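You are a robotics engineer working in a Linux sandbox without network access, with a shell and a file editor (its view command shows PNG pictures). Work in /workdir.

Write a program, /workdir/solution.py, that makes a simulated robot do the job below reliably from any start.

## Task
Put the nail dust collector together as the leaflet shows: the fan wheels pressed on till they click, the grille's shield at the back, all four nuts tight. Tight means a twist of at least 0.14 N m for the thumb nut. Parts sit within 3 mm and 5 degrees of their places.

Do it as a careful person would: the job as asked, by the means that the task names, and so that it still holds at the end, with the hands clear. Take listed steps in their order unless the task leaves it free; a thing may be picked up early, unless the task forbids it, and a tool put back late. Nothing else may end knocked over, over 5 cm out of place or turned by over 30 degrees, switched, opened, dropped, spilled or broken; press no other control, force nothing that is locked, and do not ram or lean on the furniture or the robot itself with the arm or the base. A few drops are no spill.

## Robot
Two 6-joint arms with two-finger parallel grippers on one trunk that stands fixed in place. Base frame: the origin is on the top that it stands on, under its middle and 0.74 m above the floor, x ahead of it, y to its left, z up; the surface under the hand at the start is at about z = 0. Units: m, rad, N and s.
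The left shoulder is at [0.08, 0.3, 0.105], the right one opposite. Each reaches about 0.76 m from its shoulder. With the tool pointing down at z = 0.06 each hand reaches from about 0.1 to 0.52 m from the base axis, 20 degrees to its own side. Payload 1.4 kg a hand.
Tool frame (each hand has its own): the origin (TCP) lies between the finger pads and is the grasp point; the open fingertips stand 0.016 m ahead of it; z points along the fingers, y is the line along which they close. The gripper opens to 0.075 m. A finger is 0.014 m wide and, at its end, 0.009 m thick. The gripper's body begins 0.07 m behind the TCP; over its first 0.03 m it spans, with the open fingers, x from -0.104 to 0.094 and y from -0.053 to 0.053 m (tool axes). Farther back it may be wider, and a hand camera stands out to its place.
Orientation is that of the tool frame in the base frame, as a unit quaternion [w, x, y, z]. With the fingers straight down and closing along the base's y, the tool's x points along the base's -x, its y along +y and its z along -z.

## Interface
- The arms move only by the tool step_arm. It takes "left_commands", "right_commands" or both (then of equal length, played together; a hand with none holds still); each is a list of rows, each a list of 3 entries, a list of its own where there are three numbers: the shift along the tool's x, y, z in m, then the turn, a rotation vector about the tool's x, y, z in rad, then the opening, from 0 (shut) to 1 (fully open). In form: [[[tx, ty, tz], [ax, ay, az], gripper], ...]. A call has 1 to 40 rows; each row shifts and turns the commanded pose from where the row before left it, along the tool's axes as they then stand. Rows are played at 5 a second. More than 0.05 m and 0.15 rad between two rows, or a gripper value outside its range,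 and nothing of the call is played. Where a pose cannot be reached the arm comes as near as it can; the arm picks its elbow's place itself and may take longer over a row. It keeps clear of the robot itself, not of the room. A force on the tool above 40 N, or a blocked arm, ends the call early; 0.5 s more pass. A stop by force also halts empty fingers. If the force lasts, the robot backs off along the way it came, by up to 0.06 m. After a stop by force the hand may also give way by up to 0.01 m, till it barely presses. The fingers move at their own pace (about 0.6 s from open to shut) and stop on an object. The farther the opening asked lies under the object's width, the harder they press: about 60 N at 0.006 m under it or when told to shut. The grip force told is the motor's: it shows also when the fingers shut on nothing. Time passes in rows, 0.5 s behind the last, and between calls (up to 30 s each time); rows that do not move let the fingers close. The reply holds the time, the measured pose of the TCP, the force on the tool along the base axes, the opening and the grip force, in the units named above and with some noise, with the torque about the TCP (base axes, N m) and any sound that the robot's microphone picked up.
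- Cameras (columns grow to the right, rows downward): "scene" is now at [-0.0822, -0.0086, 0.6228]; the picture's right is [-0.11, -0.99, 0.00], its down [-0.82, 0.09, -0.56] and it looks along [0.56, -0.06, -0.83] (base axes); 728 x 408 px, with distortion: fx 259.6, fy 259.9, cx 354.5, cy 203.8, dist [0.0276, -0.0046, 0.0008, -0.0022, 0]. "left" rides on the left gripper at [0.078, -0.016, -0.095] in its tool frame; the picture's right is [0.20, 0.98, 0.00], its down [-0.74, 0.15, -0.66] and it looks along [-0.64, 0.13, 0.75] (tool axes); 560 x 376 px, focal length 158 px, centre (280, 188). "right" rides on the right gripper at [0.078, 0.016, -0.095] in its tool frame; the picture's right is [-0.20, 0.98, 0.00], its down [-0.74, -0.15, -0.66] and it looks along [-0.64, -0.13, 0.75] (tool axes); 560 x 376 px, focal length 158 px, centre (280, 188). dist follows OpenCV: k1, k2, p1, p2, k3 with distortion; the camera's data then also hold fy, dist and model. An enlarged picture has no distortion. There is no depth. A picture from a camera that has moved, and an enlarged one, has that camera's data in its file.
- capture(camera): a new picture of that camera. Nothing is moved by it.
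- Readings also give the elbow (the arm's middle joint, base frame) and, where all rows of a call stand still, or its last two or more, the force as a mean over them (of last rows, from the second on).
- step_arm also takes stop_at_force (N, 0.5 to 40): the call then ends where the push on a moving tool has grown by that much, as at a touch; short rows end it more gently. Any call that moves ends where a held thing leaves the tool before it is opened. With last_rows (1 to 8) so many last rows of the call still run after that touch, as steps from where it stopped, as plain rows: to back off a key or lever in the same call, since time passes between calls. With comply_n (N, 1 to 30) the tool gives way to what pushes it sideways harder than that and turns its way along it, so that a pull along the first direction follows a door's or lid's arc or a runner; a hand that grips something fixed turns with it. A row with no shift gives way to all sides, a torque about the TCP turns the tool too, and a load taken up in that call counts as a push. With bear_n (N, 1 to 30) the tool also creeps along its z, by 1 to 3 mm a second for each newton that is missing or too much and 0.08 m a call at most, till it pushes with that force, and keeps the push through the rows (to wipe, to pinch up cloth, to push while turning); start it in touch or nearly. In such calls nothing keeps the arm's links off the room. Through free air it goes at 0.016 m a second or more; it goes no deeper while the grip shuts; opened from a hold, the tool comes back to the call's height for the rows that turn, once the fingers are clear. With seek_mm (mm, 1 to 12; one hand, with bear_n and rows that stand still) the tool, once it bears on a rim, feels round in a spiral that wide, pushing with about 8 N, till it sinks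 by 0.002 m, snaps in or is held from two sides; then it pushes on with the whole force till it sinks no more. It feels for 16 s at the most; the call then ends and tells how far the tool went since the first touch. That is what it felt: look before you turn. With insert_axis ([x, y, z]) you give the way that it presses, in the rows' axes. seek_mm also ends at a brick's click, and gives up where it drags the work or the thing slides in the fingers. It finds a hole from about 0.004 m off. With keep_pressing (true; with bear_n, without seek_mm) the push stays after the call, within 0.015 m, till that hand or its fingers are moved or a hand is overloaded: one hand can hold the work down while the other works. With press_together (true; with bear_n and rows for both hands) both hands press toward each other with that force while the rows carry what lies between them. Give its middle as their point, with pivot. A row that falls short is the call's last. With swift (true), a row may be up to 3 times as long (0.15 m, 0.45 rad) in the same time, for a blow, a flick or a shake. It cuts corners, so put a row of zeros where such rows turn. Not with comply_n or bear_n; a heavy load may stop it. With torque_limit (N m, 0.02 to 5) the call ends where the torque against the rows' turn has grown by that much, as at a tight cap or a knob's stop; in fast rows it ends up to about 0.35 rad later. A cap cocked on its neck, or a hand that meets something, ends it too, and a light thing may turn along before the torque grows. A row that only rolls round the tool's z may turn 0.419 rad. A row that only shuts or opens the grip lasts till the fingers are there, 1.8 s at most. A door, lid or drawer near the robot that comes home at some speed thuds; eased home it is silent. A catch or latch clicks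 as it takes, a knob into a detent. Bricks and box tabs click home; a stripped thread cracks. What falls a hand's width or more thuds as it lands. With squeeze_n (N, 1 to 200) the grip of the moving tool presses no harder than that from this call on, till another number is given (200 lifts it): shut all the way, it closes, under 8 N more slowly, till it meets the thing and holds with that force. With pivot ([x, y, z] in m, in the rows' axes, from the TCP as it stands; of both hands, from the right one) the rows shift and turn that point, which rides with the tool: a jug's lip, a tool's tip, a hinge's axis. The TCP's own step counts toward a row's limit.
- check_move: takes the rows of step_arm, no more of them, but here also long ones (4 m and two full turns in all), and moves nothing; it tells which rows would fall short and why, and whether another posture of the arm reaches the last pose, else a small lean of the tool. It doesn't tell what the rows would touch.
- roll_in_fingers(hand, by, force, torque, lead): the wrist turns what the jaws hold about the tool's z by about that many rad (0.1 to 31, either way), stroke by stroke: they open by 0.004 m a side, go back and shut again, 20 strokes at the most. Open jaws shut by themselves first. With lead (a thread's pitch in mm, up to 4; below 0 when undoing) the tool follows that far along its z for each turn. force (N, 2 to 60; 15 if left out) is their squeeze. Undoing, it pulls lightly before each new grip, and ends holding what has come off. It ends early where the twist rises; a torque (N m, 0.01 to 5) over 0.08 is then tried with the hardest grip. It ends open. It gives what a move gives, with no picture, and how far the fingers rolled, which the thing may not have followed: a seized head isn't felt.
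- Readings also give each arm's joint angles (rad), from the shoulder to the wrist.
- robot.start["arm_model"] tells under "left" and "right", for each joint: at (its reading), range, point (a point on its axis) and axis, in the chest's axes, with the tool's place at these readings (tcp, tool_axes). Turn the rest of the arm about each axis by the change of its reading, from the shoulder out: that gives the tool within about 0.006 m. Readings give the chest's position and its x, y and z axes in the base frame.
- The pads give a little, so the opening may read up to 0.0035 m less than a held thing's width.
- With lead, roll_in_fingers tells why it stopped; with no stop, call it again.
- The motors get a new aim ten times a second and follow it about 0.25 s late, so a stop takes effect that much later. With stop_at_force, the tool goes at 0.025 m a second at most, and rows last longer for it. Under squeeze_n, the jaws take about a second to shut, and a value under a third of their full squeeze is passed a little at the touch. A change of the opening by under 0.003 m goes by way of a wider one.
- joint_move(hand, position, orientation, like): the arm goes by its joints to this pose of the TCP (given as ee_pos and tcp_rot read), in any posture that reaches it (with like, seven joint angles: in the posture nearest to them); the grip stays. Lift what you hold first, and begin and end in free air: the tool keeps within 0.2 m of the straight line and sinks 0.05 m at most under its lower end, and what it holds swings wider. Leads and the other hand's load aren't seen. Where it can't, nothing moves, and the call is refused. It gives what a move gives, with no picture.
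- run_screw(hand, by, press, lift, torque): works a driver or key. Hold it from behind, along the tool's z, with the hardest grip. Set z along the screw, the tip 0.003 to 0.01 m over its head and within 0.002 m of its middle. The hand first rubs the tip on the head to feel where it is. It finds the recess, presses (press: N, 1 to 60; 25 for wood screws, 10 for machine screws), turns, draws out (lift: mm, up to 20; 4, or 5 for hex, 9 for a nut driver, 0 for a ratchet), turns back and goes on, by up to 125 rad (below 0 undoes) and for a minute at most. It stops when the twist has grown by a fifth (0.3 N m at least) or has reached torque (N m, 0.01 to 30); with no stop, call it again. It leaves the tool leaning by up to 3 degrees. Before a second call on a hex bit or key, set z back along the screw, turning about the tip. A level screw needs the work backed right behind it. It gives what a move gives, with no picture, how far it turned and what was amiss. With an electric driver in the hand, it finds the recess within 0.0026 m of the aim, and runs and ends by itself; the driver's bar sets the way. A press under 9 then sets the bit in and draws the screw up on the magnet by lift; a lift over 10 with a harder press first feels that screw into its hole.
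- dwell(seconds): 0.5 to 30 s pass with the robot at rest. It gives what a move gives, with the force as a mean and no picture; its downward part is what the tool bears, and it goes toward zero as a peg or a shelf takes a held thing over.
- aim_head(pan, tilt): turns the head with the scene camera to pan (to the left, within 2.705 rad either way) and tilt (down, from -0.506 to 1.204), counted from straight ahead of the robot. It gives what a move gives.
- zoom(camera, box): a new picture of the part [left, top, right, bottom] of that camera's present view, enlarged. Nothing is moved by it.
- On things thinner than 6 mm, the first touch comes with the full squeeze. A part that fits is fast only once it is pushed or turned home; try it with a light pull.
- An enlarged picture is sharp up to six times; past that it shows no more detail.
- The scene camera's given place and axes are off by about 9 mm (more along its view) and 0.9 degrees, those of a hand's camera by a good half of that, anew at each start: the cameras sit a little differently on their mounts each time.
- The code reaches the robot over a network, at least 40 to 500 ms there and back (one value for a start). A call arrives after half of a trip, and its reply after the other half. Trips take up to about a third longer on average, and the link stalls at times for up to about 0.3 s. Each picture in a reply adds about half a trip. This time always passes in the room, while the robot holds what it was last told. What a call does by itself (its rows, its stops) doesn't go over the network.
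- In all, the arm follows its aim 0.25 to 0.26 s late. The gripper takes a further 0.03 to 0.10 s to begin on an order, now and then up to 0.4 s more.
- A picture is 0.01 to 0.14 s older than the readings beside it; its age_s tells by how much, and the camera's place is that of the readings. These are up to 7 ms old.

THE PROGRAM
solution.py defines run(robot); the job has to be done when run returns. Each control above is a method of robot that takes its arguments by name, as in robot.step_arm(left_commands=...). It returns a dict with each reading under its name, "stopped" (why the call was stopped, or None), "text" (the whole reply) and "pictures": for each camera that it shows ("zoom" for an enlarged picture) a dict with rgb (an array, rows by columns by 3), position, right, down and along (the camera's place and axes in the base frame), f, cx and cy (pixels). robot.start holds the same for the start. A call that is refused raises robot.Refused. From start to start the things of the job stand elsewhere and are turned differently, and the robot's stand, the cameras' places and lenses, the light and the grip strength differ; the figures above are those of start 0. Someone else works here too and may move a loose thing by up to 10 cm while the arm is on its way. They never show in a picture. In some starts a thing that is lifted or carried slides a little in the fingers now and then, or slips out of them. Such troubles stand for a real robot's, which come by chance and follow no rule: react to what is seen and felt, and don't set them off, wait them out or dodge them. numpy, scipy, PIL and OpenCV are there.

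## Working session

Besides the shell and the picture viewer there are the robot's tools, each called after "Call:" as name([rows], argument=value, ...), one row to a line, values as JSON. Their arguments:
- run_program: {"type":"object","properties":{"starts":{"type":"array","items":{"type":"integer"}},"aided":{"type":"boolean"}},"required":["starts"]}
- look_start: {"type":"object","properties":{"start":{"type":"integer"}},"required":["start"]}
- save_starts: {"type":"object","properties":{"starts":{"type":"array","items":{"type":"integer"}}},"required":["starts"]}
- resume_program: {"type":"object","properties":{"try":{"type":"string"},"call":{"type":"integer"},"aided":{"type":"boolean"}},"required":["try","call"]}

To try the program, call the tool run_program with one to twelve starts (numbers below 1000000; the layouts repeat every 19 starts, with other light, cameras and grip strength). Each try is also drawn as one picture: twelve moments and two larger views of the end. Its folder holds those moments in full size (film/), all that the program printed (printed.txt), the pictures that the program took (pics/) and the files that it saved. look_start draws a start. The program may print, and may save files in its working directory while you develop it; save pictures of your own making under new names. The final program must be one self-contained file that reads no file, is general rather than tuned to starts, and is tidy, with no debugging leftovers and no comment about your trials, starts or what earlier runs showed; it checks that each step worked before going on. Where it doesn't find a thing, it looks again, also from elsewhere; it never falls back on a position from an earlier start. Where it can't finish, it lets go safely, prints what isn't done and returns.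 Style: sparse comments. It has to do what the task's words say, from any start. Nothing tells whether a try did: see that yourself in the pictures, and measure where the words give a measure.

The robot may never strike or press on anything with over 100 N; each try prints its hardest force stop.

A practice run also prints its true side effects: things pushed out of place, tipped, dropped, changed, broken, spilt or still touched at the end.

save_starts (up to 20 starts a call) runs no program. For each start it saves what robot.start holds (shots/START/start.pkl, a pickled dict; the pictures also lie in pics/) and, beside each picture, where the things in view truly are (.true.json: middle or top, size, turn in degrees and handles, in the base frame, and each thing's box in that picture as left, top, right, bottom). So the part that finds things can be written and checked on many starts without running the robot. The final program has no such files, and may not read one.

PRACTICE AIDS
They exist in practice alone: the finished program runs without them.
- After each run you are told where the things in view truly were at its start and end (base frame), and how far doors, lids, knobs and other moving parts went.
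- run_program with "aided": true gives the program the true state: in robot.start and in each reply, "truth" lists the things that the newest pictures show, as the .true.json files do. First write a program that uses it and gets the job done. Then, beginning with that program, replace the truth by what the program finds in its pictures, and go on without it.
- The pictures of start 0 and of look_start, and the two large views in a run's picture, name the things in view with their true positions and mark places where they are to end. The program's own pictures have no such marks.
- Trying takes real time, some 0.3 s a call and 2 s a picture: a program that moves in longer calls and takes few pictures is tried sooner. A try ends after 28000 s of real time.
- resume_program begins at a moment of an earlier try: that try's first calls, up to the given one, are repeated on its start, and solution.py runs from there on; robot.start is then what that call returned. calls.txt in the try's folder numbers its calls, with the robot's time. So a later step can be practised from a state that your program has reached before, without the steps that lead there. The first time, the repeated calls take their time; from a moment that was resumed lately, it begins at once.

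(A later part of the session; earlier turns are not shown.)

```bash
cd /workdir; cat src/s1_geom.py src/s2_shapes.py src/s3_view.py
```

```text
"""Assembles the nail dust collector with the right arm."""
import re
from functools import cached_property
from itertools import islice

import cv2
import numpy as np

MM = 1e-3
DEG = np.pi / 180
UP = np.array([0, 0, 1.])


# ---------------------------------------------------------------- geometry

def unit(v):
    v = np.asarray(v, float)
    return v / np.maximum(np.linalg.norm(v, axis=-1, keepdims=True), 1e-12)


def skew(v):
    return np.array([[0, -v[2], v[1]], [v[2], 0, -v[0]], [-v[1], v[0], 0]])


def rot(v):
    return cv2.Rodrigues(np.asarray(v, float))[0]


def rotvec(R):
    v = np.array([R[2, 1] - R[1, 2], R[0, 2] - R[2, 0], R[1, 0] - R[0, 1]]) / 2
    sine, cosine = np.linalg.norm(v), (np.trace(R) - 1) / 2
    return v * np.arctan2(sine, cosine) / max(sine, 1e-12) if cosine > -.9 else cv2.Rodrigues(R)[0].ravel()


def pose(p=(0, 0, 0), R=None):
    T = np.eye(4)
    T[:3, 3] = p
    if R is not None:
        T[:3, :3] = R
    return T


def flat(x, y, yaw=0., z=0.):
    return pose([x, y, z], rot([0, 0, yaw]))


def inv(T):
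    return pose(-T[:3, :3].T @ T[:3, 3], T[:3, :3].T)


def move(T, P):
    return np.asarray(P, float) @ T[:3, :3].T + T[:3, 3]


def twist(x):
    return pose(x[:3], rot(x[3:6]))


def untwist(T):
    return np.r_[T[:3, 3], rotvec(T[:3, :3])]


def adjoint(T):
    R = T[:3, :3]
    return np.block([[R, skew(T[:3, 3]) @ R], [np.zeros((3, 3)), R]])


def raised(T, height):
    return pose(height * UP) @ T


def yaw_of(T):
    return np.arctan2(T[1, 0] - T[0, 1], T[0, 0] + T[1, 1])


def lean_of(T):
    return np.arccos(np.clip(T[2, 2], -1, 1))


def levelled(T, z=0.):
    return flat(T[0, 3], T[1, 3], yaw_of(T), z)


def on_level(T, eye, level):
    """A small part seen at T, slid along the line of sight to the height of another pose and turned like it."""
    middle = .01 * UP
    a, b = move(inv(level), eye), move(inv(level) @ T, middle)
    return level @ pose(a + (b - a) * (a[2] - middle[2]) / (a[2] - b[2]) - middle)


def wrap(angle, period=2 * np.pi):
    return (angle + period / 2) % period - period / 2


def apart(A, B):
    return np.linalg.norm(A[:2, 3] - B[:2, 3])


# ---------------------------------------------------------------- kinematics of the right arm

FOOT = np.array([.06, -.3])
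JOINT_POINTS = np.array([[.06, -.3, .064], [.08, -.3, .105], [.08, -.3, .369],
                         [.325, -.3, .429], [.3989, -.3, .429], [.4343, -.3, .429]])
JOINT_AXES = np.array([[0, 0, 1.], [0, 1, 0], [0, 1, 0], [0, 1, 0], [0, 0, -1], [1, 0, 0]])
Q_ZERO = np.array([0, 0, 1, 0, 1, 0]) * np.pi / 2
Q_LOW = np.array([-1.2, -1.45, .45, -1.46, .4, -1.96])
Q_HIGH = np.array([2.2, 1.95, 2.95, 1.46, 2.74, 1.96])
TOOL_ZERO = pose([.5653, -.3, .385], [[0, 0, 1], [0, 1, 0], [-1, 0, 0]])
SHOULDER = np.eye(6)[1]
FINGER_BACK = [0, 32, 56, 75], [7, 41, 80, 104]
# How far the arm stands from its nominal place; the calibration fills it in.
STAND = np.zeros(3)


def chain(q):
    """Tool pose, and a point on each joint's axis with its direction."""
    R, t = np.eye(3), STAND
    points, axes = [], []
    for p, a, angle in zip(JOINT_POINTS, JOINT_AXES, q - Q_ZERO):
        points.append(R @ p + t)
        axes.append(R @ a)
        R = R @ rot(a * angle)
        t = points[-1] - R @ p
    return pose(t, R) @ TOOL_ZERO, np.array(points), np.array(axes)


def fk(q):
    return chain(q)[0]


def ik(T, slack=0.):
    wrist = move(T, [-.044, 0, -.1664]) - STAND
    q1 = np.arctan2(*(wrist[:2] - FOOT)[::-1])
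    R = rot([0, 0, -q1]) @ T[:3, :3] @ TOOL_ZERO[:3, :3].T
    pitch = np.arctan2(-R[2, 0], R[0, 0])
    r = np.hypot(*(wrist[:2] - FOOT)) - .02 - .0739 * np.cos(pitch)
    z = wrist[2] - .105 + .0739 * np.sin(pitch)
    upper, fore = .264, np.hypot(.245, .06)
    cosine = (r * r + z * z - upper * upper - fore * fore) / (2 * upper * fore)
    if abs(cosine) > 1:
        return None
    bend = np.arccos(cosine)
    q2 = np.arctan2(r, z) - np.arctan2(fore * np.sin(bend), upper + fore * cosine)
    q3 = bend + np.arctan2(.06, .245)
    q = np.array([q1, q2, q3, pitch - q2 - q3 + np.pi / 2,
                  np.arccos(np.clip(R[1, 0], -1, 1)), np.arctan2(-R[1, 2], R[1, 1])])
    return q if np.all(q > Q_LOW - slack) and np.all(q < Q_HIGH + slack) else None


def sag(q):
    """How far the links bend beyond the motors under their own weight."""
    T, points, axes = chain(q)
    centres = np.array([points[1:3].mean(0), points[2:4].mean(0), points[4], move(T, [-.03, 0, -.09])])
    masses = np.array([1.2, 1, .4, .9]) * (np.arange(6)[:, None] < [2, 3, 4, 6])
    levers = masses @ centres - masses.sum(1, keepdims=True) * points
    return np.cross(levers, axes)[:, 2] * 9.8 * np.array([0, .07, .08, .2, .3, 0]) * DEG


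def shifted(q, step):
    """The posture that moves the tool by a small step, giving up some of its direction at a joint's limit."""
    goal = pose(step) @ fk(q)
    exact = ik(goal)
    if exact is not None:
        return exact
    for _ in range(3):
        T, points, axes = chain(q)
        J = np.c_[np.cross(axes, T[:3, 3] - points), axes * .05].T
        miss = np.r_[goal[:3, 3] - T[:3, 3], rotvec(goal[:3, :3] @ T[:3, :3].T) * .05]
        for _ in range(2):
            new = q + J.T @ np.linalg.solve(J @ J.T + 1e-5 * np.eye(6), miss)
            J = J * ((new > Q_LOW) & (new < Q_HIGH))
        q = np.clip(new, Q_LOW, Q_HIGH)
    return q


def above(q, height):
    for _ in range(4):
        q = shifted(q, UP * height / 4)
    return q


def polar(reach, bearing):
    return FOOT + reach * np.array([np.cos(bearing), np.sin(bearing)])


def reach_of(T):
    return np.linalg.norm(T[:2, 3] - FOOT)


def bearing_of(T):
    return np.arctan2(*(T[:2, 3] - FOOT)[::-1])


def hand_points(gap):
    """Points on the surface of the fingers, the gripper's body and its camera, in the tool frame."""
    points = []
    for s in (0, 5, 11, 18, 26, 35, 45, 56, 68, 80):
        back, front = np.interp(s, *FINGER_BACK), 7 + s * .08
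        for x in np.linspace(-back, front, int((back + front) / 11) + 2):
            thick = np.interp(x, [-back - 1, -back / 3], [7, np.interp(s, [18, 64], [9, 24])])
            points += [(x, side * (gap / MM / 2 + y), 16 - s) for side in (-1, 1) for y in (0, thick)]
    points += [(-np.interp(s, *FINGER_BACK), side * (gap / MM / 2 + y), 16 - s)
               for s in np.arange(8, 60, 2.5) for side in (-1, 1) for y in (0, 7)]
    points += [(x, y, z) for x in (-104, -75, -45, -15, 16) for y in (-53, -26, 0, 26, 53) for z in (-70, -100)]
    points += [(x, y, z) for x in (45, 70, 96) for y in (-3, 37) for z in (-84, -120)]
    points += [(x - 44, y, z) for x, y in ((38, 0), (0, 38), (-38, 0), (0, -38)) for z in (-135, -175)]
    return np.array(points) * MM


# ---------------------------------------------------------------- shapes of the parts

class Shape:
    """Upright boxes (x, y, width, depth, top) and discs (x, y, diameter, top) in mm; later ones override earlier."""

    def __init__(self, *prisms, undercut=0, slatted=False):
        self.prisms = [np.array(p, float) * MM for p in prisms]
        self.undercut, self.slatted = undercut * MM, slatted
        self.top = max(p[-1] for p in self.prisms)
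        self.half = np.max([np.abs(p[:2]) + (p[2:4] if len(p) == 5 else p[2]) / 2 for p in self.prisms], 0)
        self.round = len(self.prisms[0]) == 4

    def height(self, xy):
        h = np.zeros(xy.shape[:-1])
        for p in self.prisms:
            dx, dy = np.abs(xy[..., 0] - p[0]), np.abs(xy[..., 1] - p[1])
            h[np.hypot(dx, dy) < p[2] / 2 if len(p) == 4 else (dx < p[2] / 2) & (dy < p[3] / 2)] = p[-1]
        return h

    @cached_property
    def grid(self):
        gx, gy = (np.arange(-h - MM, h + MM, MM / 2) for h in self.half)
        return self.height(np.stack(np.meshgrid(gx, gy, indexing='ij'), -1))

    def lookup(self, xy):
        i = np.clip(np.rint((xy + self.half + MM) / (MM / 2)).astype(int), 0, np.array(self.grid.shape) - 1)
        return self.grid[i[..., 0], i[..., 1]]

    @cached_property
    def sole(self):
        gx, gy = (np.linspace(-h, h, int(h / .008) + 3) for h in self.half)
        xy = np.stack(np.meshgrid(gx, gy), -1).reshape(-1, 2)
        if self.round:
            xy = unit(xy) * np.abs(xy).max(1, keepdims=True)
        return np.c_[xy, np.zeros(len(xy))]

    @staticmethod
    def upright_edge(xy, low, high):
        z = np.linspace(low, high, max(0, int((high - low) / MM)) + 2)[2:-2]
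        return np.c_[np.tile(xy, (len(z), 1)), z, np.tile([0, 0, 1, 1], (len(z), 1))]

    @cached_property
    def edges(self):
        """Rows of point, direction and the height of the wall that stands on the edge (1 where none does)."""
        edges = []
        for p in self.prisms:
            if len(p) == 4:
                a = np.linspace(0, 2 * np.pi, max(24, int(2 * np.pi * p[2] / MM)), endpoint=False)
                out = np.c_[np.cos(a), np.sin(a)]
                xy = p[:2] + out * p[2] / 2
            else:
                xy, out = [], []
                for n in np.array([[1., 0], [0, 1], [-1, 0], [0, -1]]):
                    t = n[::-1] * [-1, 1]
                    s = np.linspace(-1, 1, int(abs(t @ p[2:4]) / MM) + 2)[1:-1, None]
                    xy.append(p[:2] + (n + s * t) * p[2:4] / 2)
                    out.append(np.tile(n, (len(s), 1)))
                    corner = p[:2] + (n + t) * p[2:4] / 2
                    h = np.sort(self.height(corner + np.array([[1, 1], [1, -1], [-1, 1], [-1, -1]]) * .2 * MM))
                    edges.append(self.upright_edge(corner, *(h[2:] if h[3] - h[2] > h[1] - h[0] else h[:2])))
                xy, out = np.vstack(xy), np.vstack(out)
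            inner, outer = self.height(xy - out * .2 * MM), self.height(xy + out * .2 * MM)
            wall = np.abs(inner - outer)
            ok = (wall > .1 * MM) & (inner == p[-1])
            along = np.c_[-out[:, 1], out[:, 0], 0 * wall]
            edges.append(np.c_[xy, np.maximum(inner, outer), along, np.ones(len(xy))][ok])
            edges.append(np.c_[xy, np.minimum(inner, outer).clip(self.undercut), along, wall][ok])
        return np.vstack(edges)

    def outline(self, eye):
        edges = [self.edges]
        for p in self.prisms:
            d = eye[:2] - p[:2]
            if len(p) == 4 and np.hypot(*d) > p[2]:
                for a in np.arctan2(d[1], d[0]) + np.array([1, -1]) * np.arccos(p[2] / 2 / np.hypot(*d)):
                    n = np.array([np.cos(a), np.sin(a)])
                    heights = self.lookup(p[:2] + n * (p[2] / 2 + np.array([[.45], [-.45]]) * MM))
                    edges.append(self.upright_edge(p[:2] + n * p[2] / 2, *np.maximum(heights, self.undercut)))
        return np.vstack(edges)

    def hides(self, P, eye, skip=1.2 * MM):
        ray = unit(eye - P) + 1e-9
        a, b = (np.r_[-self.half, 0] - P) / ray, (np.r_[self.half, self.top] - P) / ray
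        near, far = np.maximum(np.minimum(a, b).max(1), skip), np.maximum(a, b).min(1)
        hit = np.flatnonzero(far > near)
        s = near[hit, None] + (far - near)[hit, None] * np.linspace(0, 1, 40) ** 1.5
        X = P[hit, None] + ray[hit, None] * s[..., None]
        hidden = np.zeros(len(P), bool)
        hidden[hit] = (self.lookup(X[..., :2]) > np.maximum(X[..., 2], 0) + .4 * MM).any(1)
        return hidden


WELLS = [(-43.4, 29.5), (43.4, 29.5)]
STUDS = [(x, 29.5 + y) for x in (-98, 98) for y in (-36, 36)]
SHAPES = {
    'case': Shape((0, -53.1, 220, 58.6, 42), (0, 29.3, 220, 106.2, 64.8), (0, 29.5, 171.5, 85.7, 41.4),
                  *[(x, y, d, z) for x, y in WELLS for d, z in ((78, 5.5), (43.1, 16.4), (36.1, 7.7))],
                  *[(x, y, 4.6, 78.5) for x, y in STUDS], (-60, -57, 8, 46.4), (60, -57, 8, 46.4)),
    'motor': Shape((0, 0, 31.8, 18.6), (0, 0, 26.7, 19.7), (0, 0, 10, 19.9), (0, 0, 4.8, 27.5)),
    'wheel': Shape((0, 0, 73, 6.4), (0, 0, 70.1, 6.2), (0, 0, 23.3, 16)),
    'guard': Shape((0, 0, 169.6, 83.7, 2.8), (0, 0, 5.2, 83.7, 22)),
    'filter': Shape((0, 0, 78.4, 83.2, 8.8), (0, 0, 74.3, 78.4, 8.6), (0, 0, 6.2, 40.3, 20.3)),
    'grille': Shape((0, 0, 220, 106, 3), (0, 0, 172, 86, 2.7), (0, 48.8, 100, 3.2, 28),
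                    *[(x, y - 29.5, 6.4, 0) for x, y in STUDS] * 3, slatted=True),
    'nut': Shape((0, 0, 21.5, 14.7), (0, 0, 20.2, 16.5), undercut=5.3),
    'rest': Shape((0, 0, 194, 47, 11), (0, 0, 186, 42, 31)),
    'leaflet': Shape(*[(0, 4 * i, 420, 193 - 8 * i, 14.5 * i + 6) for i in range(19)]),
}


# ---------------------------------------------------------------- pictures and edge fitting

class View:
    def __init__(self, picture):
        rgb = np.asarray(picture['rgb'])
        self.f, self.centre = picture['f'], np.array([picture['cx'], picture['cy']]) - .5
        if picture.get('dist') is not None:
            ideal = np.array([[self.f, 0, self.centre[0]], [0, self.f, self.centre[1]], [0, 0, 1]])
            real = ideal.copy()
            real[1, 1] = picture['fy']
            rgb = cv2.undistort(rgb, real, np.asarray(picture['dist'], float), None, ideal)
        self.rgb = rgb
        self.size = np.array(rgb.shape[1::-1])
        self.log = np.log(cv2.GaussianBlur(rgb.astype(np.float32), (0, 0), .7) + 40)
        U, _, V = np.linalg.svd(np.c_[picture['right'], picture['down'], picture['along']])
        self.T = pose(picture['position'], U @ V)
        self.mask = np.zeros(rgb.shape[:2], np.uint8)

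    def project(self, X):
        return X[..., :2] / np.maximum(X[..., 2:], 1e-3) * self.f + self.centre

    def shows(self, u, border=3):
        i = np.rint(np.clip(u, 0, self.size - 1)).astype(int)
        return ((u > border) & (u < self.size - 1 - border)).all(-1) & (self.mask[i[..., 1], i[..., 0]] == 0)

    def cover(self, X):
        hull = cv2.convexHull(np.clip(self.project(X), -2e4, 2e4).astype(np.int32))
        cv2.fillConvexPoly(self.mask, hull, 1)

    @staticmethod
    def sample(image, u):
        u = u.astype(np.float32)
        return cv2.remap(image, u[..., 0], u[..., 1], cv2.INTER_LINEAR, borderMode=cv2.BORDER_REPLICATE)

    def visible(self, shape, T, others=(), gap=3., most=900):
        """Edge points in sight of a shape at T (camera frame), with their pixels and normals."""
        eye = inv(T)[:3, 3]
        E = shape.outline(eye)
        X = move(T, E[:, :3])
        u = self.project(X)
        along = self.project(X + E[:, 3:6] @ T[:3, :3].T * MM) - u
        normal = unit(along)[:, ::-1] * [-1, 1]
        wall = self.project(X + np.outer(np.minimum(E[:, 6], .02), T[:3, 2])) - u
        ok = (X[:, 2] > .03) & self.shows(u) & ((E[:, 6] == 1) | (np.abs((wall * normal).sum(1)) > 4))
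        walk = np.cumsum(np.minimum(np.linalg.norm(np.diff(u, axis=0, prepend=u[:1]), axis=1) / gap, 1))
        ok &= np.diff(np.floor(walk), prepend=0) > 0
        ok &= np.cumsum(ok) % (ok.sum() // most + 1) == 0
        ok[ok] = ~shape.hides(E[ok, :3], eye)
        for other, place in others:
            ok[ok] = ~other.hides(move(inv(place), X[ok]), inv(place)[:3, 3])
        return E[ok, :3], u[ok], normal[ok]

    def edges(self, u, normal, reach):
        """Offsets and strengths of the three strongest edges along each normal."""
        s = np.arange(-reach - 1, reach + 1.01, .5)
        line = u[:, None] + normal[:, None] * s[:, None]
        along = (normal[:, ::-1] * [-1, 1])[:, None]
        profile = sum(self.sample(self.log, line + along * k) for k in (-1.2, 0, 1.2)) / 3
        slope = np.linalg.norm(profile[:, 2:] - profile[:, :-2], axis=2)
        a, b, c = slope[:, :-2], slope[:, 1:-1], slope[:, 2:]
        peak = np.where((b > a) & (b >= c) & (b > .012) & self.shows(line[:, 2:-2], 1), b, 0)
        offset = s[2:-2] + .25 * (a - c) / np.minimum(a - 2 * b + c, -1e-9)
        best = np.argsort(-peak, 1)[:, :3]
        return np.take_along_axis(offset, best, 1), np.take_along_axis(peak, best, 1)

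    def fit(self, shape, T, spread, reaches=(8, 4, 2.5), others=()):
        """Refines T on the picture's edges; spread is its uncertainty in the shape's own axes.

        Returns the pose, the share of the edges that were found and the information gained.
        """
        guess, prior = T, np.diag(np.asarray(spread, float) ** -2)
        for reach in reaches:
            P, u, normal = self.visible(shape, T, others)
            if len(P) < 12:
                return guess, 0., 0 * prior
            offset, strength = self.edges(u, normal, reach)
            merit = np.minimum(strength / .08, 1) * np.sqrt(strength / np.maximum(strength[:, :1], 1e-9))
            rows = np.arange(len(P))
            for scale in np.geomspace(reach / 1.5, max(reach / 4, .6), 5):
                X = move(T, P)
                miss = ((self.project(X) - u) * normal).sum(1)[:, None] - offset
                vote = merit / (1 + (miss / scale) ** 2) ** 2
                miss, vote = miss[rows, vote.argmax(1)], vote.max(1)
                push = np.c_[normal, -(normal * X[:, :2] / X[:, 2:]).sum(1)] * self.f / X[:, 2:] @ T[:3, :3]
                J = np.c_[push, np.cross(P, push)]
                weighted = J.T * vote / (2 * scale) ** 2
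                information = weighted @ J
                T = T @ twist(-np.linalg.solve(information + prior, weighted @ miss + prior @ untwist(inv(guess) @ T)))
        aligned = np.divide(*self.slopes(self.project(move(T, P))[None], normal))[0] > .85
        found = (np.abs(miss) < 1) & (vote > .05) & aligned
        weakest = np.linalg.eigvals(np.linalg.solve(normal.T @ normal + np.eye(2), normal[found].T @ normal[found]))
        return T, (found.mean() + weakest.real.min()) / 2, information

    @cached_property
    def tints(self):
        r, g, b = np.moveaxis(np.log(cv2.GaussianBlur(self.rgb.astype(np.float32), (0, 0), .6) + 6), 2, 0)
        return np.dstack([r - g, g - b, (r + g + b) / 3])

    @cached_property
    def gradient(self):
        smooth = cv2.GaussianBlur(self.log, (0, 0), 1.2)
        gx, gy = (cv2.Sobel(smooth, cv2.CV_32F, *k) / 8 for k in ((1, 0), (0, 1)))
        return np.dstack([(gx * gx).sum(2), 2 * (gx * gy).sum(2), (gy * gy).sum(2)])

    def slopes(self, u, normal):
        """The squared gradient at each pixel along the normal, and in all."""
        xx, xy, yy = np.moveaxis(self.sample(self.gradient, u), -1, 0)
        a, b = np.moveaxis(normal.astype(np.float32), -1, 0)
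        return np.maximum(xx * a * a + xy * a * b + yy * b * b, 0), xx + yy + 1e-9

    def strength(self, u, normal):
        across, total = self.slopes(u, normal)
        return np.minimum(np.sqrt(across) / .03, 1) * (across / (total + 1e-4)) ** 2

    def search(self, shape, T, span, others=(), count=3):
        """The best matches as (score, pose) when the outline is shifted by up to span pixels."""
        P, _, normal = self.visible(shape, T, others, gap=6, most=500)
        if len(P) < 8:
            return [(0., T)]
        X = move(T, P)
        u = self.project(X)
        pan, tilt = (self.project(X @ rot(a / self.f).T) - u for a in np.eye(3)[:2])
        s = np.arange(-span, span + .1, 1.5)
        score = np.array([self.strength(u + a * pan + s[:, None, None] * tilt, normal).mean(1) for a in s])
        peaks = sorted(np.argwhere(score == cv2.dilate(score, np.ones((3, 3)))), key=lambda p: -score[tuple(p)])
        return [(score[i, j], pose(R=rot(np.array([s[i], s[j], 0]) / self.f)) @ T) for i, j in peaks[:count]]
```

```bash
cd /workdir; cat src/s4_arm.py src/s5_world.py src/s6_calib.py
```

```text
# ---------------------------------------------------------------- the arm

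OPEN = .075
CAMERA = pose([.07785, .01628, -.09543], rot(rotvec(np.array(
    [[-.20294, -.73871, -.64275], [.97919, -.1531, -.13321], [0, -.65641, .75441]]))))
RUN_UP = np.array([.015, -.04, -.035, .035, .03, .03])
STIFFNESS = np.array([80, 80, 80, 10, 10, 10])
FRICTION = np.array([4, 10, 6, 7, 7, 8]) * 1e-3


class Trouble(Exception):
    pass


def lead(q, force):
    """How far the aim must lead the joints for the tool to exert a force."""
    T, points, axes = chain(q)
    return np.cross(axes, T[:3, 3] - points) @ force / STIFFNESS


class Arm:
    """Joint angles are true ones (reading plus calibrated error), apart from aim, which the motors are given."""

    def __init__(self, robot):
        self.robot = robot
        self.offset, self.mount = np.zeros(6), CAMERA
        self.lag = FRICTION * np.sign(RUN_UP)
        self.opening, self.heard = OPEN, ''
        self.read(robot.start)
        self.aim = self.reading.copy()

    def read(self, reply):
        self.reply = reply
        self.gap = reply['right_finger_gap']
        self.heard += ' '.join(re.findall(r'heard: (.*)', reply['text']))
        q = np.delete(reply['right_joint angles'], 2)
        T, points, axes = chain(q)
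        # The position is given more finely than the angles.
        J = np.cross(axes, T[:3, 3] - points).T
        self.reading = q + J.T @ np.linalg.solve(J @ J.T + .06 * np.eye(3), reply['right_ee_pos'] + STAND - T[:3, 3])
        return reply

    def error(self, q):
        return self.offset + sag(q)

    @property
    def q(self):
        return self.reading + self.error(self.reading)

    @property
    def tool(self):
        return fk(self.q)

    @property
    def target(self):
        return self.aim + self.error(self.aim)

    def rows(self, aims, opening):
        poses = [fk(q) for q in [self.aim, *aims]]
        steps = [untwist(inv(a) @ b) for a, b in zip(poses, poses[1:])]
        return [[s[:3].tolist(), s[3:].tolist(), float(np.clip(opening / OPEN, 0, 1))] for s in steps]

    def allows(self, q, opening):
        """Asks the controller whether it would let the arm come down into a posture."""
        path = [*np.linspace(self.target, above(q, .12), 8)[1:], above(q, .04), q + RUN_UP, q - self.lag]
        rows = self.rows([p - self.error(p) for p in path], opening)
        short = re.search(r'fall short: row ([\d, ]+)', self.robot.check_move(right_commands=rows)['text'])
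        return not short or max(map(int, re.findall(r'\d+', short[1]))) < len(rows) - 2

    def play(self, aims, **options):
        """One row for each aim; returns why the motion was stopped, if it was."""
        for first in range(0, len(aims), 40):
            batch = aims[first:first + 40]
            self.read(self.robot.step_arm(right_commands=self.rows(batch, self.opening), **options))
            self.aim = batch[-1].copy()
            if self.reply['stopped']:
                self.aim = self.reading.copy()
                return self.reply['stopped']

    def resync(self):
        """Sets the commanded pose to the measured one."""
        self.aim = self.reading.copy()
        T = fk(self.aim)
        turn = rotvec(T[:3, :3])
        angle = np.linalg.norm(turn)
        try:
            self.read(self.robot.joint_move(
                hand='right', position=(T[:3, 3] - STAND).tolist(), like=np.insert(self.aim, 2, 0).tolist(),
                orientation=np.r_[np.cos(angle / 2), unit(turn) * np.sin(angle / 2)].tolist()))
        except self.robot.Refused:
            self.shift(-.02 * UP, stop_at_force=1)

    def follow(self, path, pace=.03, **options):
        """Goes through the postures with about pace metres a row."""
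        knots = np.array([self.aim] + [q - self.error(q) for q in path])
        fine = np.vstack([knots[:1]] + [np.linspace(a, b, int(np.abs(b - a).max() / .1) + 2)[1:]
                                        for a, b in zip(knots, knots[1:])])
        poses = [fk(q) for q in fine]
        steps = np.array([untwist(inv(a) @ b) for a, b in zip(poses, poses[1:])])
        cost = np.max([np.linalg.norm(steps[:, :3], axis=1) / pace,
                       np.linalg.norm(steps[:, 3:], axis=1) / min(.135, 8 * pace),
                       np.abs(np.diff(fine, axis=0)).max(1) / .2], 0)
        time = np.r_[0, np.cumsum(cost + 1e-6)]
        at = np.linspace(0, time[-1], int(time[-1]) + 2)[1:]
        return self.play(np.array([np.interp(at, time, column) for column in fine.T]).T, **options)

    def shift(self, step, pace=.01, **options):
        """Moves the aim along a straight line, or as nearly so as the joints allow."""
        count = int(np.linalg.norm(step) / .008) + 1
        path = [self.target]
        for _ in range(count):
            path.append(shifted(path[-1], np.asarray(step) / count))
        return self.follow(path[1:], pace, **options)

    def grip(self, opening, squeeze=200):
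        self.opening = opening
        return self.play([self.aim], squeeze_n=squeeze)

    def settle(self, goal, points=((0, 0, 0),), tolerance=.7 * MM, tries=8):
        """Friction stops each joint short of its aim, so it always runs up from the same side and is corrected."""
        want = move(fk(goal), points)
        for attempt in range(tries):
            aim = goal - self.error(goal) - self.lag
            if np.abs(aim + RUN_UP - self.aim).max() > .07:
                self.follow([goal + RUN_UP], .015)
            self.play([aim + RUN_UP * k for k in (.5, 1, 1, 2 / 3, 1 / 3, 0)])
            self.lag = np.clip(self.lag + (self.q - goal) * (.6 if attempt else .9), -.025, .025)
            miss = np.abs((move(self.tool, points) - want) * [1, 1, .5]).max()
            if miss < tolerance * (1 + attempt / 8):
                break
        return miss

    def look(self, points=None, margin=.015):
        """A hand camera picture, enlarged to take in the given points."""
        camera = self.tool @ self.mount
        box = None
        if points is not None:
            whole = View(self.robot.start['pictures']['right'])
            X = move(inv(camera), points)
            u = whole.project(X)
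            rim = (margin * whole.f / np.maximum(X[:, 2:], .03))
            low, high = np.maximum((u - rim).min(0), 0), np.minimum((u + rim).max(0), whole.size)
            half = whole.size / 2 * np.clip(((high - low) / whole.size).max(), 1 / 4.5, 1)
            middle = np.clip((low + high) / 2, half, whole.size - half)
            if half[0] < .42 * whole.size[0]:
                box = np.r_[middle - half, middle + half].tolist()
        if box:
            view = View(self.robot.zoom(camera='right', box=box)['pictures']['zoom'])
        else:
            view = View(self.robot.capture(camera='right')['pictures']['right'])
        view.T = camera
        for side in (-1, 1):
            finger = [(x, side * (self.gap / MM / 2 + y), z)
                      for z, xs, ys in ((18, (-9, 9), (0, 5)), (-20, (-45, 14), (0, 10)), (-66, (-70, 17), (0, 27)))
                      for x in xs for y in ys]
            view.cover(move(inv(self.mount), np.array(finger) * MM))
        return view


# ---------------------------------------------------------------- the things on the table

class Thing:
    def __init__(self, kind, T):
        self.kind, self.shape, self.T = kind, SHAPES[kind], T
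        self.seat, self.fast, self.turned = None, False, 0.

    def corners(self, T=None):
        x, y = self.shape.half
        box = [(a, b, c) for a in (-x, x) for b in (-y, y) for c in (0, self.shape.top)]
        return move(self.T if T is None else T, box)


class Relief:
    """Heights over the table, spread sideways by a margin."""
    CELL, LOW, SIZE = .002, np.array([-.3, -1.]), np.array([640, 760])

    def __init__(self, things, fixed=None, margin=0.):
        self.map = np.zeros(self.SIZE, np.float32) if fixed is None else fixed.copy()
        for thing in things:
            corners = thing.corners()
            (i, j), (k, m) = self.cell(corners.min(0)), self.cell(corners.max(0)) + 2
            xy = self.LOW + self.CELL * np.stack(np.mgrid[i:k, j:m], -1)
            h = thing.shape.height(move(inv(levelled(thing.T)), np.dstack([xy, 0 * xy[..., 0]]))[..., :2])
            patch = self.map[i:k, j:m]
            patch[:] = np.maximum(patch, np.where(h > 0, h + thing.T[2, 3], 0)[:patch.shape[0], :patch.shape[1]])
        size = 2 * int(round(margin / self.CELL)) + 1
        self.map = cv2.dilate(self.map, cv2.getStructuringElement(cv2.MORPH_ELLIPSE, (size, size)))

    @classmethod
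    def cell(cls, P):
        return np.clip(np.rint((P[..., :2] - cls.LOW) / cls.CELL).astype(int), 0, cls.SIZE - 1)

    def at(self, P):
        i = self.cell(P)
        return self.map[i[..., 0], i[..., 1]]

    def clearance(self, P):
        return (P[..., 2] - self.at(P)).min(-1)


def robot_relief(arm):
    """The arm's own foot, the idle hand and the camera's pole, the last also where the controller takes it to be."""
    q = np.array([1.4, -.1, 2.1, 1.1, 1.57, 0])
    error = (move(fk(q + arm.error(q)), -.085 * UP) - move(fk(q), -.085 * UP) + STAND)[:2]
    foot, heights = FOOT + STAND[:2], np.zeros(Relief.SIZE, np.float32)
    discs = [(foot + [0, y], .04, .012) for y in (-.065, -.03, .03, .065)]
    discs += [((0, 0), .04, .1), (error, .048, .115), (foot, .045, .12), ((0, 0), .025, .7), (error, .03, .7)]
    for xy, radius, height in discs:
        cv2.circle(heights, Relief.cell(np.array(xy))[::-1].tolist(), int(radius / Relief.CELL), height, -1)
    heights[:Relief.cell(np.array([.52, 0]))[0], Relief.cell(np.array([0, .23]))[1]:] = .7
    return heights


def arm_points(q, hand):
    """Points on the hand and the links, and the shoulder's place and axis."""
    T, joints, axes = chain(q)
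    links = np.vstack([np.linspace(joints[1], joints[2], 7)[3:], np.linspace(joints[2], joints[3], 6), joints[4:]])
    behind = np.cross(UP, axes[1])
    around = [axes[1] * a + behind * b - .035 * UP for a, b in ((-.04, 0), (0, -.04), (.04, 0), (0, .04))]
    return np.vstack([move(T, hand), *[links + step for step in around]]), joints[1], axes[1]


def plan_travel(start, goal, hand, things, fixed, room=.018):
    """A way between two postures: the shoulder rises over the parts, and it bends round what is tall."""
    low, tight, wide = Relief(things, None, .012), Relief([], fixed, .002), Relief([], fixed, .026)
    lifts, random = np.arange(0, 1.1, .025), np.random.default_rng(0)

    def risk(P):
        return 9 * (low.clearance(P) < room) + 9 * (tight.clearance(P) < 0) + .3 * (wide.clearance(P) < room)

    def straight(a, b):
        length = max(np.linalg.norm(fk(a)[:3, 3] - fk(b)[:3, 3]) / .015, np.abs(b - a).max() / .08)
        return np.linspace(a, b, int(length) + 2)

    def least_lift(q):
        P, pivot, axis = arm_points(q, hand)
        turns = np.array([rot(-axis * lift).T for lift in lifts])
        return lifts[np.argmin(lifts + risk((P - pivot) @ turns + pivot))]

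    def lifted(line):
        # The shoulder's angle follows the hull of its limits, so the arm rises once and comes down once.
        limit = line[:, 1] - [least_lift(q) for q in line]
        limit = np.minimum(limit, np.minimum(np.r_[limit[1:], limit[-1]], np.r_[limit[0], limit[:-1]]) + .01)
        hull = [0]
        while hull[-1] < len(line) - 1:
            i = hull[-1]
            hull.append(i + 1 + int(np.argmin((limit[i + 1:] - limit[i]) / np.arange(1, len(line) - i))))
        line[:, 1] = np.maximum(np.interp(np.arange(len(line)), hull, limit[hull]), Q_LOW[1])
        return line

    best = np.inf, np.inf, None
    for attempt in range(40):
        via = start + (goal - start) * random.uniform(-.1, 1.1, 6) + random.normal(size=6) * .007 * attempt
        via = np.clip(via, Q_LOW + .05, Q_HIGH - .05)
        line = lifted(np.vstack([straight(start, via), straight(via, goal)[1:]]) if attempt else straight(start, goal))
        risks = [risk(arm_points(q, hand)[0]) for q in line]
        best = min(best, (sum(risks) + .05 * len(line), sum(risks), line), key=lambda o: o[0])
        if best[1] < .06 * attempt + .01:
            break
    return best[2] if best[1] < 25 else None


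# ---------------------------------------------------------------- calibration on the case

DOWN = np.diag([-1., 1, -1])
GOOD = .45


def locate(view, shape, T, spread, span, others=(), enough=.6, rounds=2):
    """Searches span pixels round T (camera frame); returns the best pose, its quality and its information."""
    spread, random = np.asarray(spread, float), np.random.default_rng(0)
    best = T, 0., np.zeros((6, 6))
    for count in (0, 8, 24, 24, 24)[:rounds + 1]:
        guesses = [(T, best[0])[i % 2] @ twist(random.normal(size=6) * spread * 1.2) for i in range(count)] or [T]
        starts = sorted((s for guess in guesses for s in view.search(shape, guess, span, others)), key=lambda s: -s[0])
        for _, start in starts[:2 + count // 8]:
            result = view.fit(shape, start, spread, (8, 5, 3, 2.5), others)
            if best[1] < result[1] < enough:
                result = max(result, view.fit(shape, result[0], spread, (10, 6, 4, 2.5), others), key=lambda r: r[1])
            best = max(best, result, key=lambda r: r[1])
            if best[1] > enough:
                break
        if best[1] > enough:
            break
    if shape.slatted and spread[0] > MM:
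        # One slat looks like the next, so every place along them is tried.
        starts = [best[0] @ flat(x, 0) for x in (inv(best[0]) @ T)[0, 3] + np.arange(-.028, .029, .004)]
        best = max([view.fit(shape, start, spread, (10, 6, 3, 2.5), others) for start in starts] + [best], key=lambda r: r[1])
    return best


class Calibration:
    """Joint offsets (6), camera mount (6) and height of the stand (1), from views of the case on the table.

    The readings are taken to give the true place of the fingertips in the first posture.
    """
    SPREAD = np.r_[np.array([.5, .7, 1.3, 3.2, 1.8, 3]) * DEG, np.array([4, 4, 6]) * MM, [.5 * DEG] * 3, 3 * MM]

    def __init__(self, arm):
        self.arm, self.home = arm, arm.reading
        self.x = np.zeros(13)
        self.stands, self.sights = [], []
        self.apply()

    def apply(self):
        arm = self.arm
        arm.offset, arm.mount = self.x[:6].copy(), CAMERA @ twist(self.x[6:12])
        STAND[:] = (fk(self.home) - fk(self.home + arm.error(self.home)))[:3, 3] + (self.x[12] - 2 * MM) * UP

    def new_stand(self, T):
        self.stands.append(T)
        self.solve()

    def slopes(self, q, stand):
        tool, points, axes = chain(q)
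        T = self.stands[stand]
        seen = inv(tool @ self.arm.mount) @ T
        joints = -adjoint(inv(T)) @ np.c_[np.cross(points, axes), axes].T
        home, points, axes = chain(self.home + self.arm.offset)
        J = np.zeros((6, 13 + 3 * len(self.stands)))
        J[:, :6], J[:, 6:12], J[2, 12] = joints, -adjoint(inv(seen)), -1
        J[:3, :6] += (np.cross(axes, home[:3, 3] - points) @ T[:3, :3]).T
        J[[0, 1, 5], 13 + 3 * stand + np.arange(3)] = 1
        return seen, J, joints @ joints.T * (.06 * DEG) ** 2 + np.diag(np.repeat([.4 * MM, .15 * DEG], 3) ** 2)

    def solve(self):
        prior = np.r_[self.SPREAD, [.012, .012, .04] * len(self.stands)] ** -2
        for _ in range(4):
            H, b = np.diag(prior), prior * np.r_[self.x, np.zeros(3 * len(self.stands))]
            for reading, stand, T, covariance in self.sights:
                seen, J, noise = self.slopes(reading + self.arm.error(reading), stand)
                miss, weight = untwist(inv(T) @ seen), np.linalg.inv(noise + covariance)
                weight /= 1 + miss @ weight @ miss / 40 * (len(self.sights) > 2)
                H, b = H + J.T @ weight @ J, b + J.T @ weight @ miss
            step = -np.linalg.solve(H, b)
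            self.x += step[:13]
            self.stands = [T @ flat(*d) for T, d in zip(self.stands, step[13:].reshape(-1, 3))]
            self.apply()
        self.covariance = np.linalg.inv(H)

    def expect(self, q):
        seen, J, noise = self.slopes(q, len(self.stands) - 1)
        return seen, np.sqrt(np.diag(J @ self.covariance @ J.T + noise))

    def gain(self, q):
        _, J, noise = self.slopes(q, len(self.stands) - 1)
        return np.linalg.slogdet(np.eye(6) + np.linalg.solve(noise, J @ self.covariance @ J.T))[1]

    def add(self, view, others):
        """Returns whether the case was found in the view."""
        seen, spread = self.expect(self.arm.q)
        span = np.clip(3 * spread[:2].max() * view.f / seen[2, 3], 5, 55)
        spread = spread * 1.2 + np.repeat([MM, .3 * DEG], 3)
        T, quality, information = locate(view, SHAPES['case'], seen, spread, span, others, rounds=4)
        note('sight', round(quality, 2), untwist(inv(seen) @ T) / MMDEG, pic=(view, SHAPES['case'], T))
        if quality > GOOD:
            self.sights.append((self.arm.reading, len(self.stands) - 1, T, np.linalg.inv(information + np.eye(6))))
            self.solve()
        return quality > GOOD
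```

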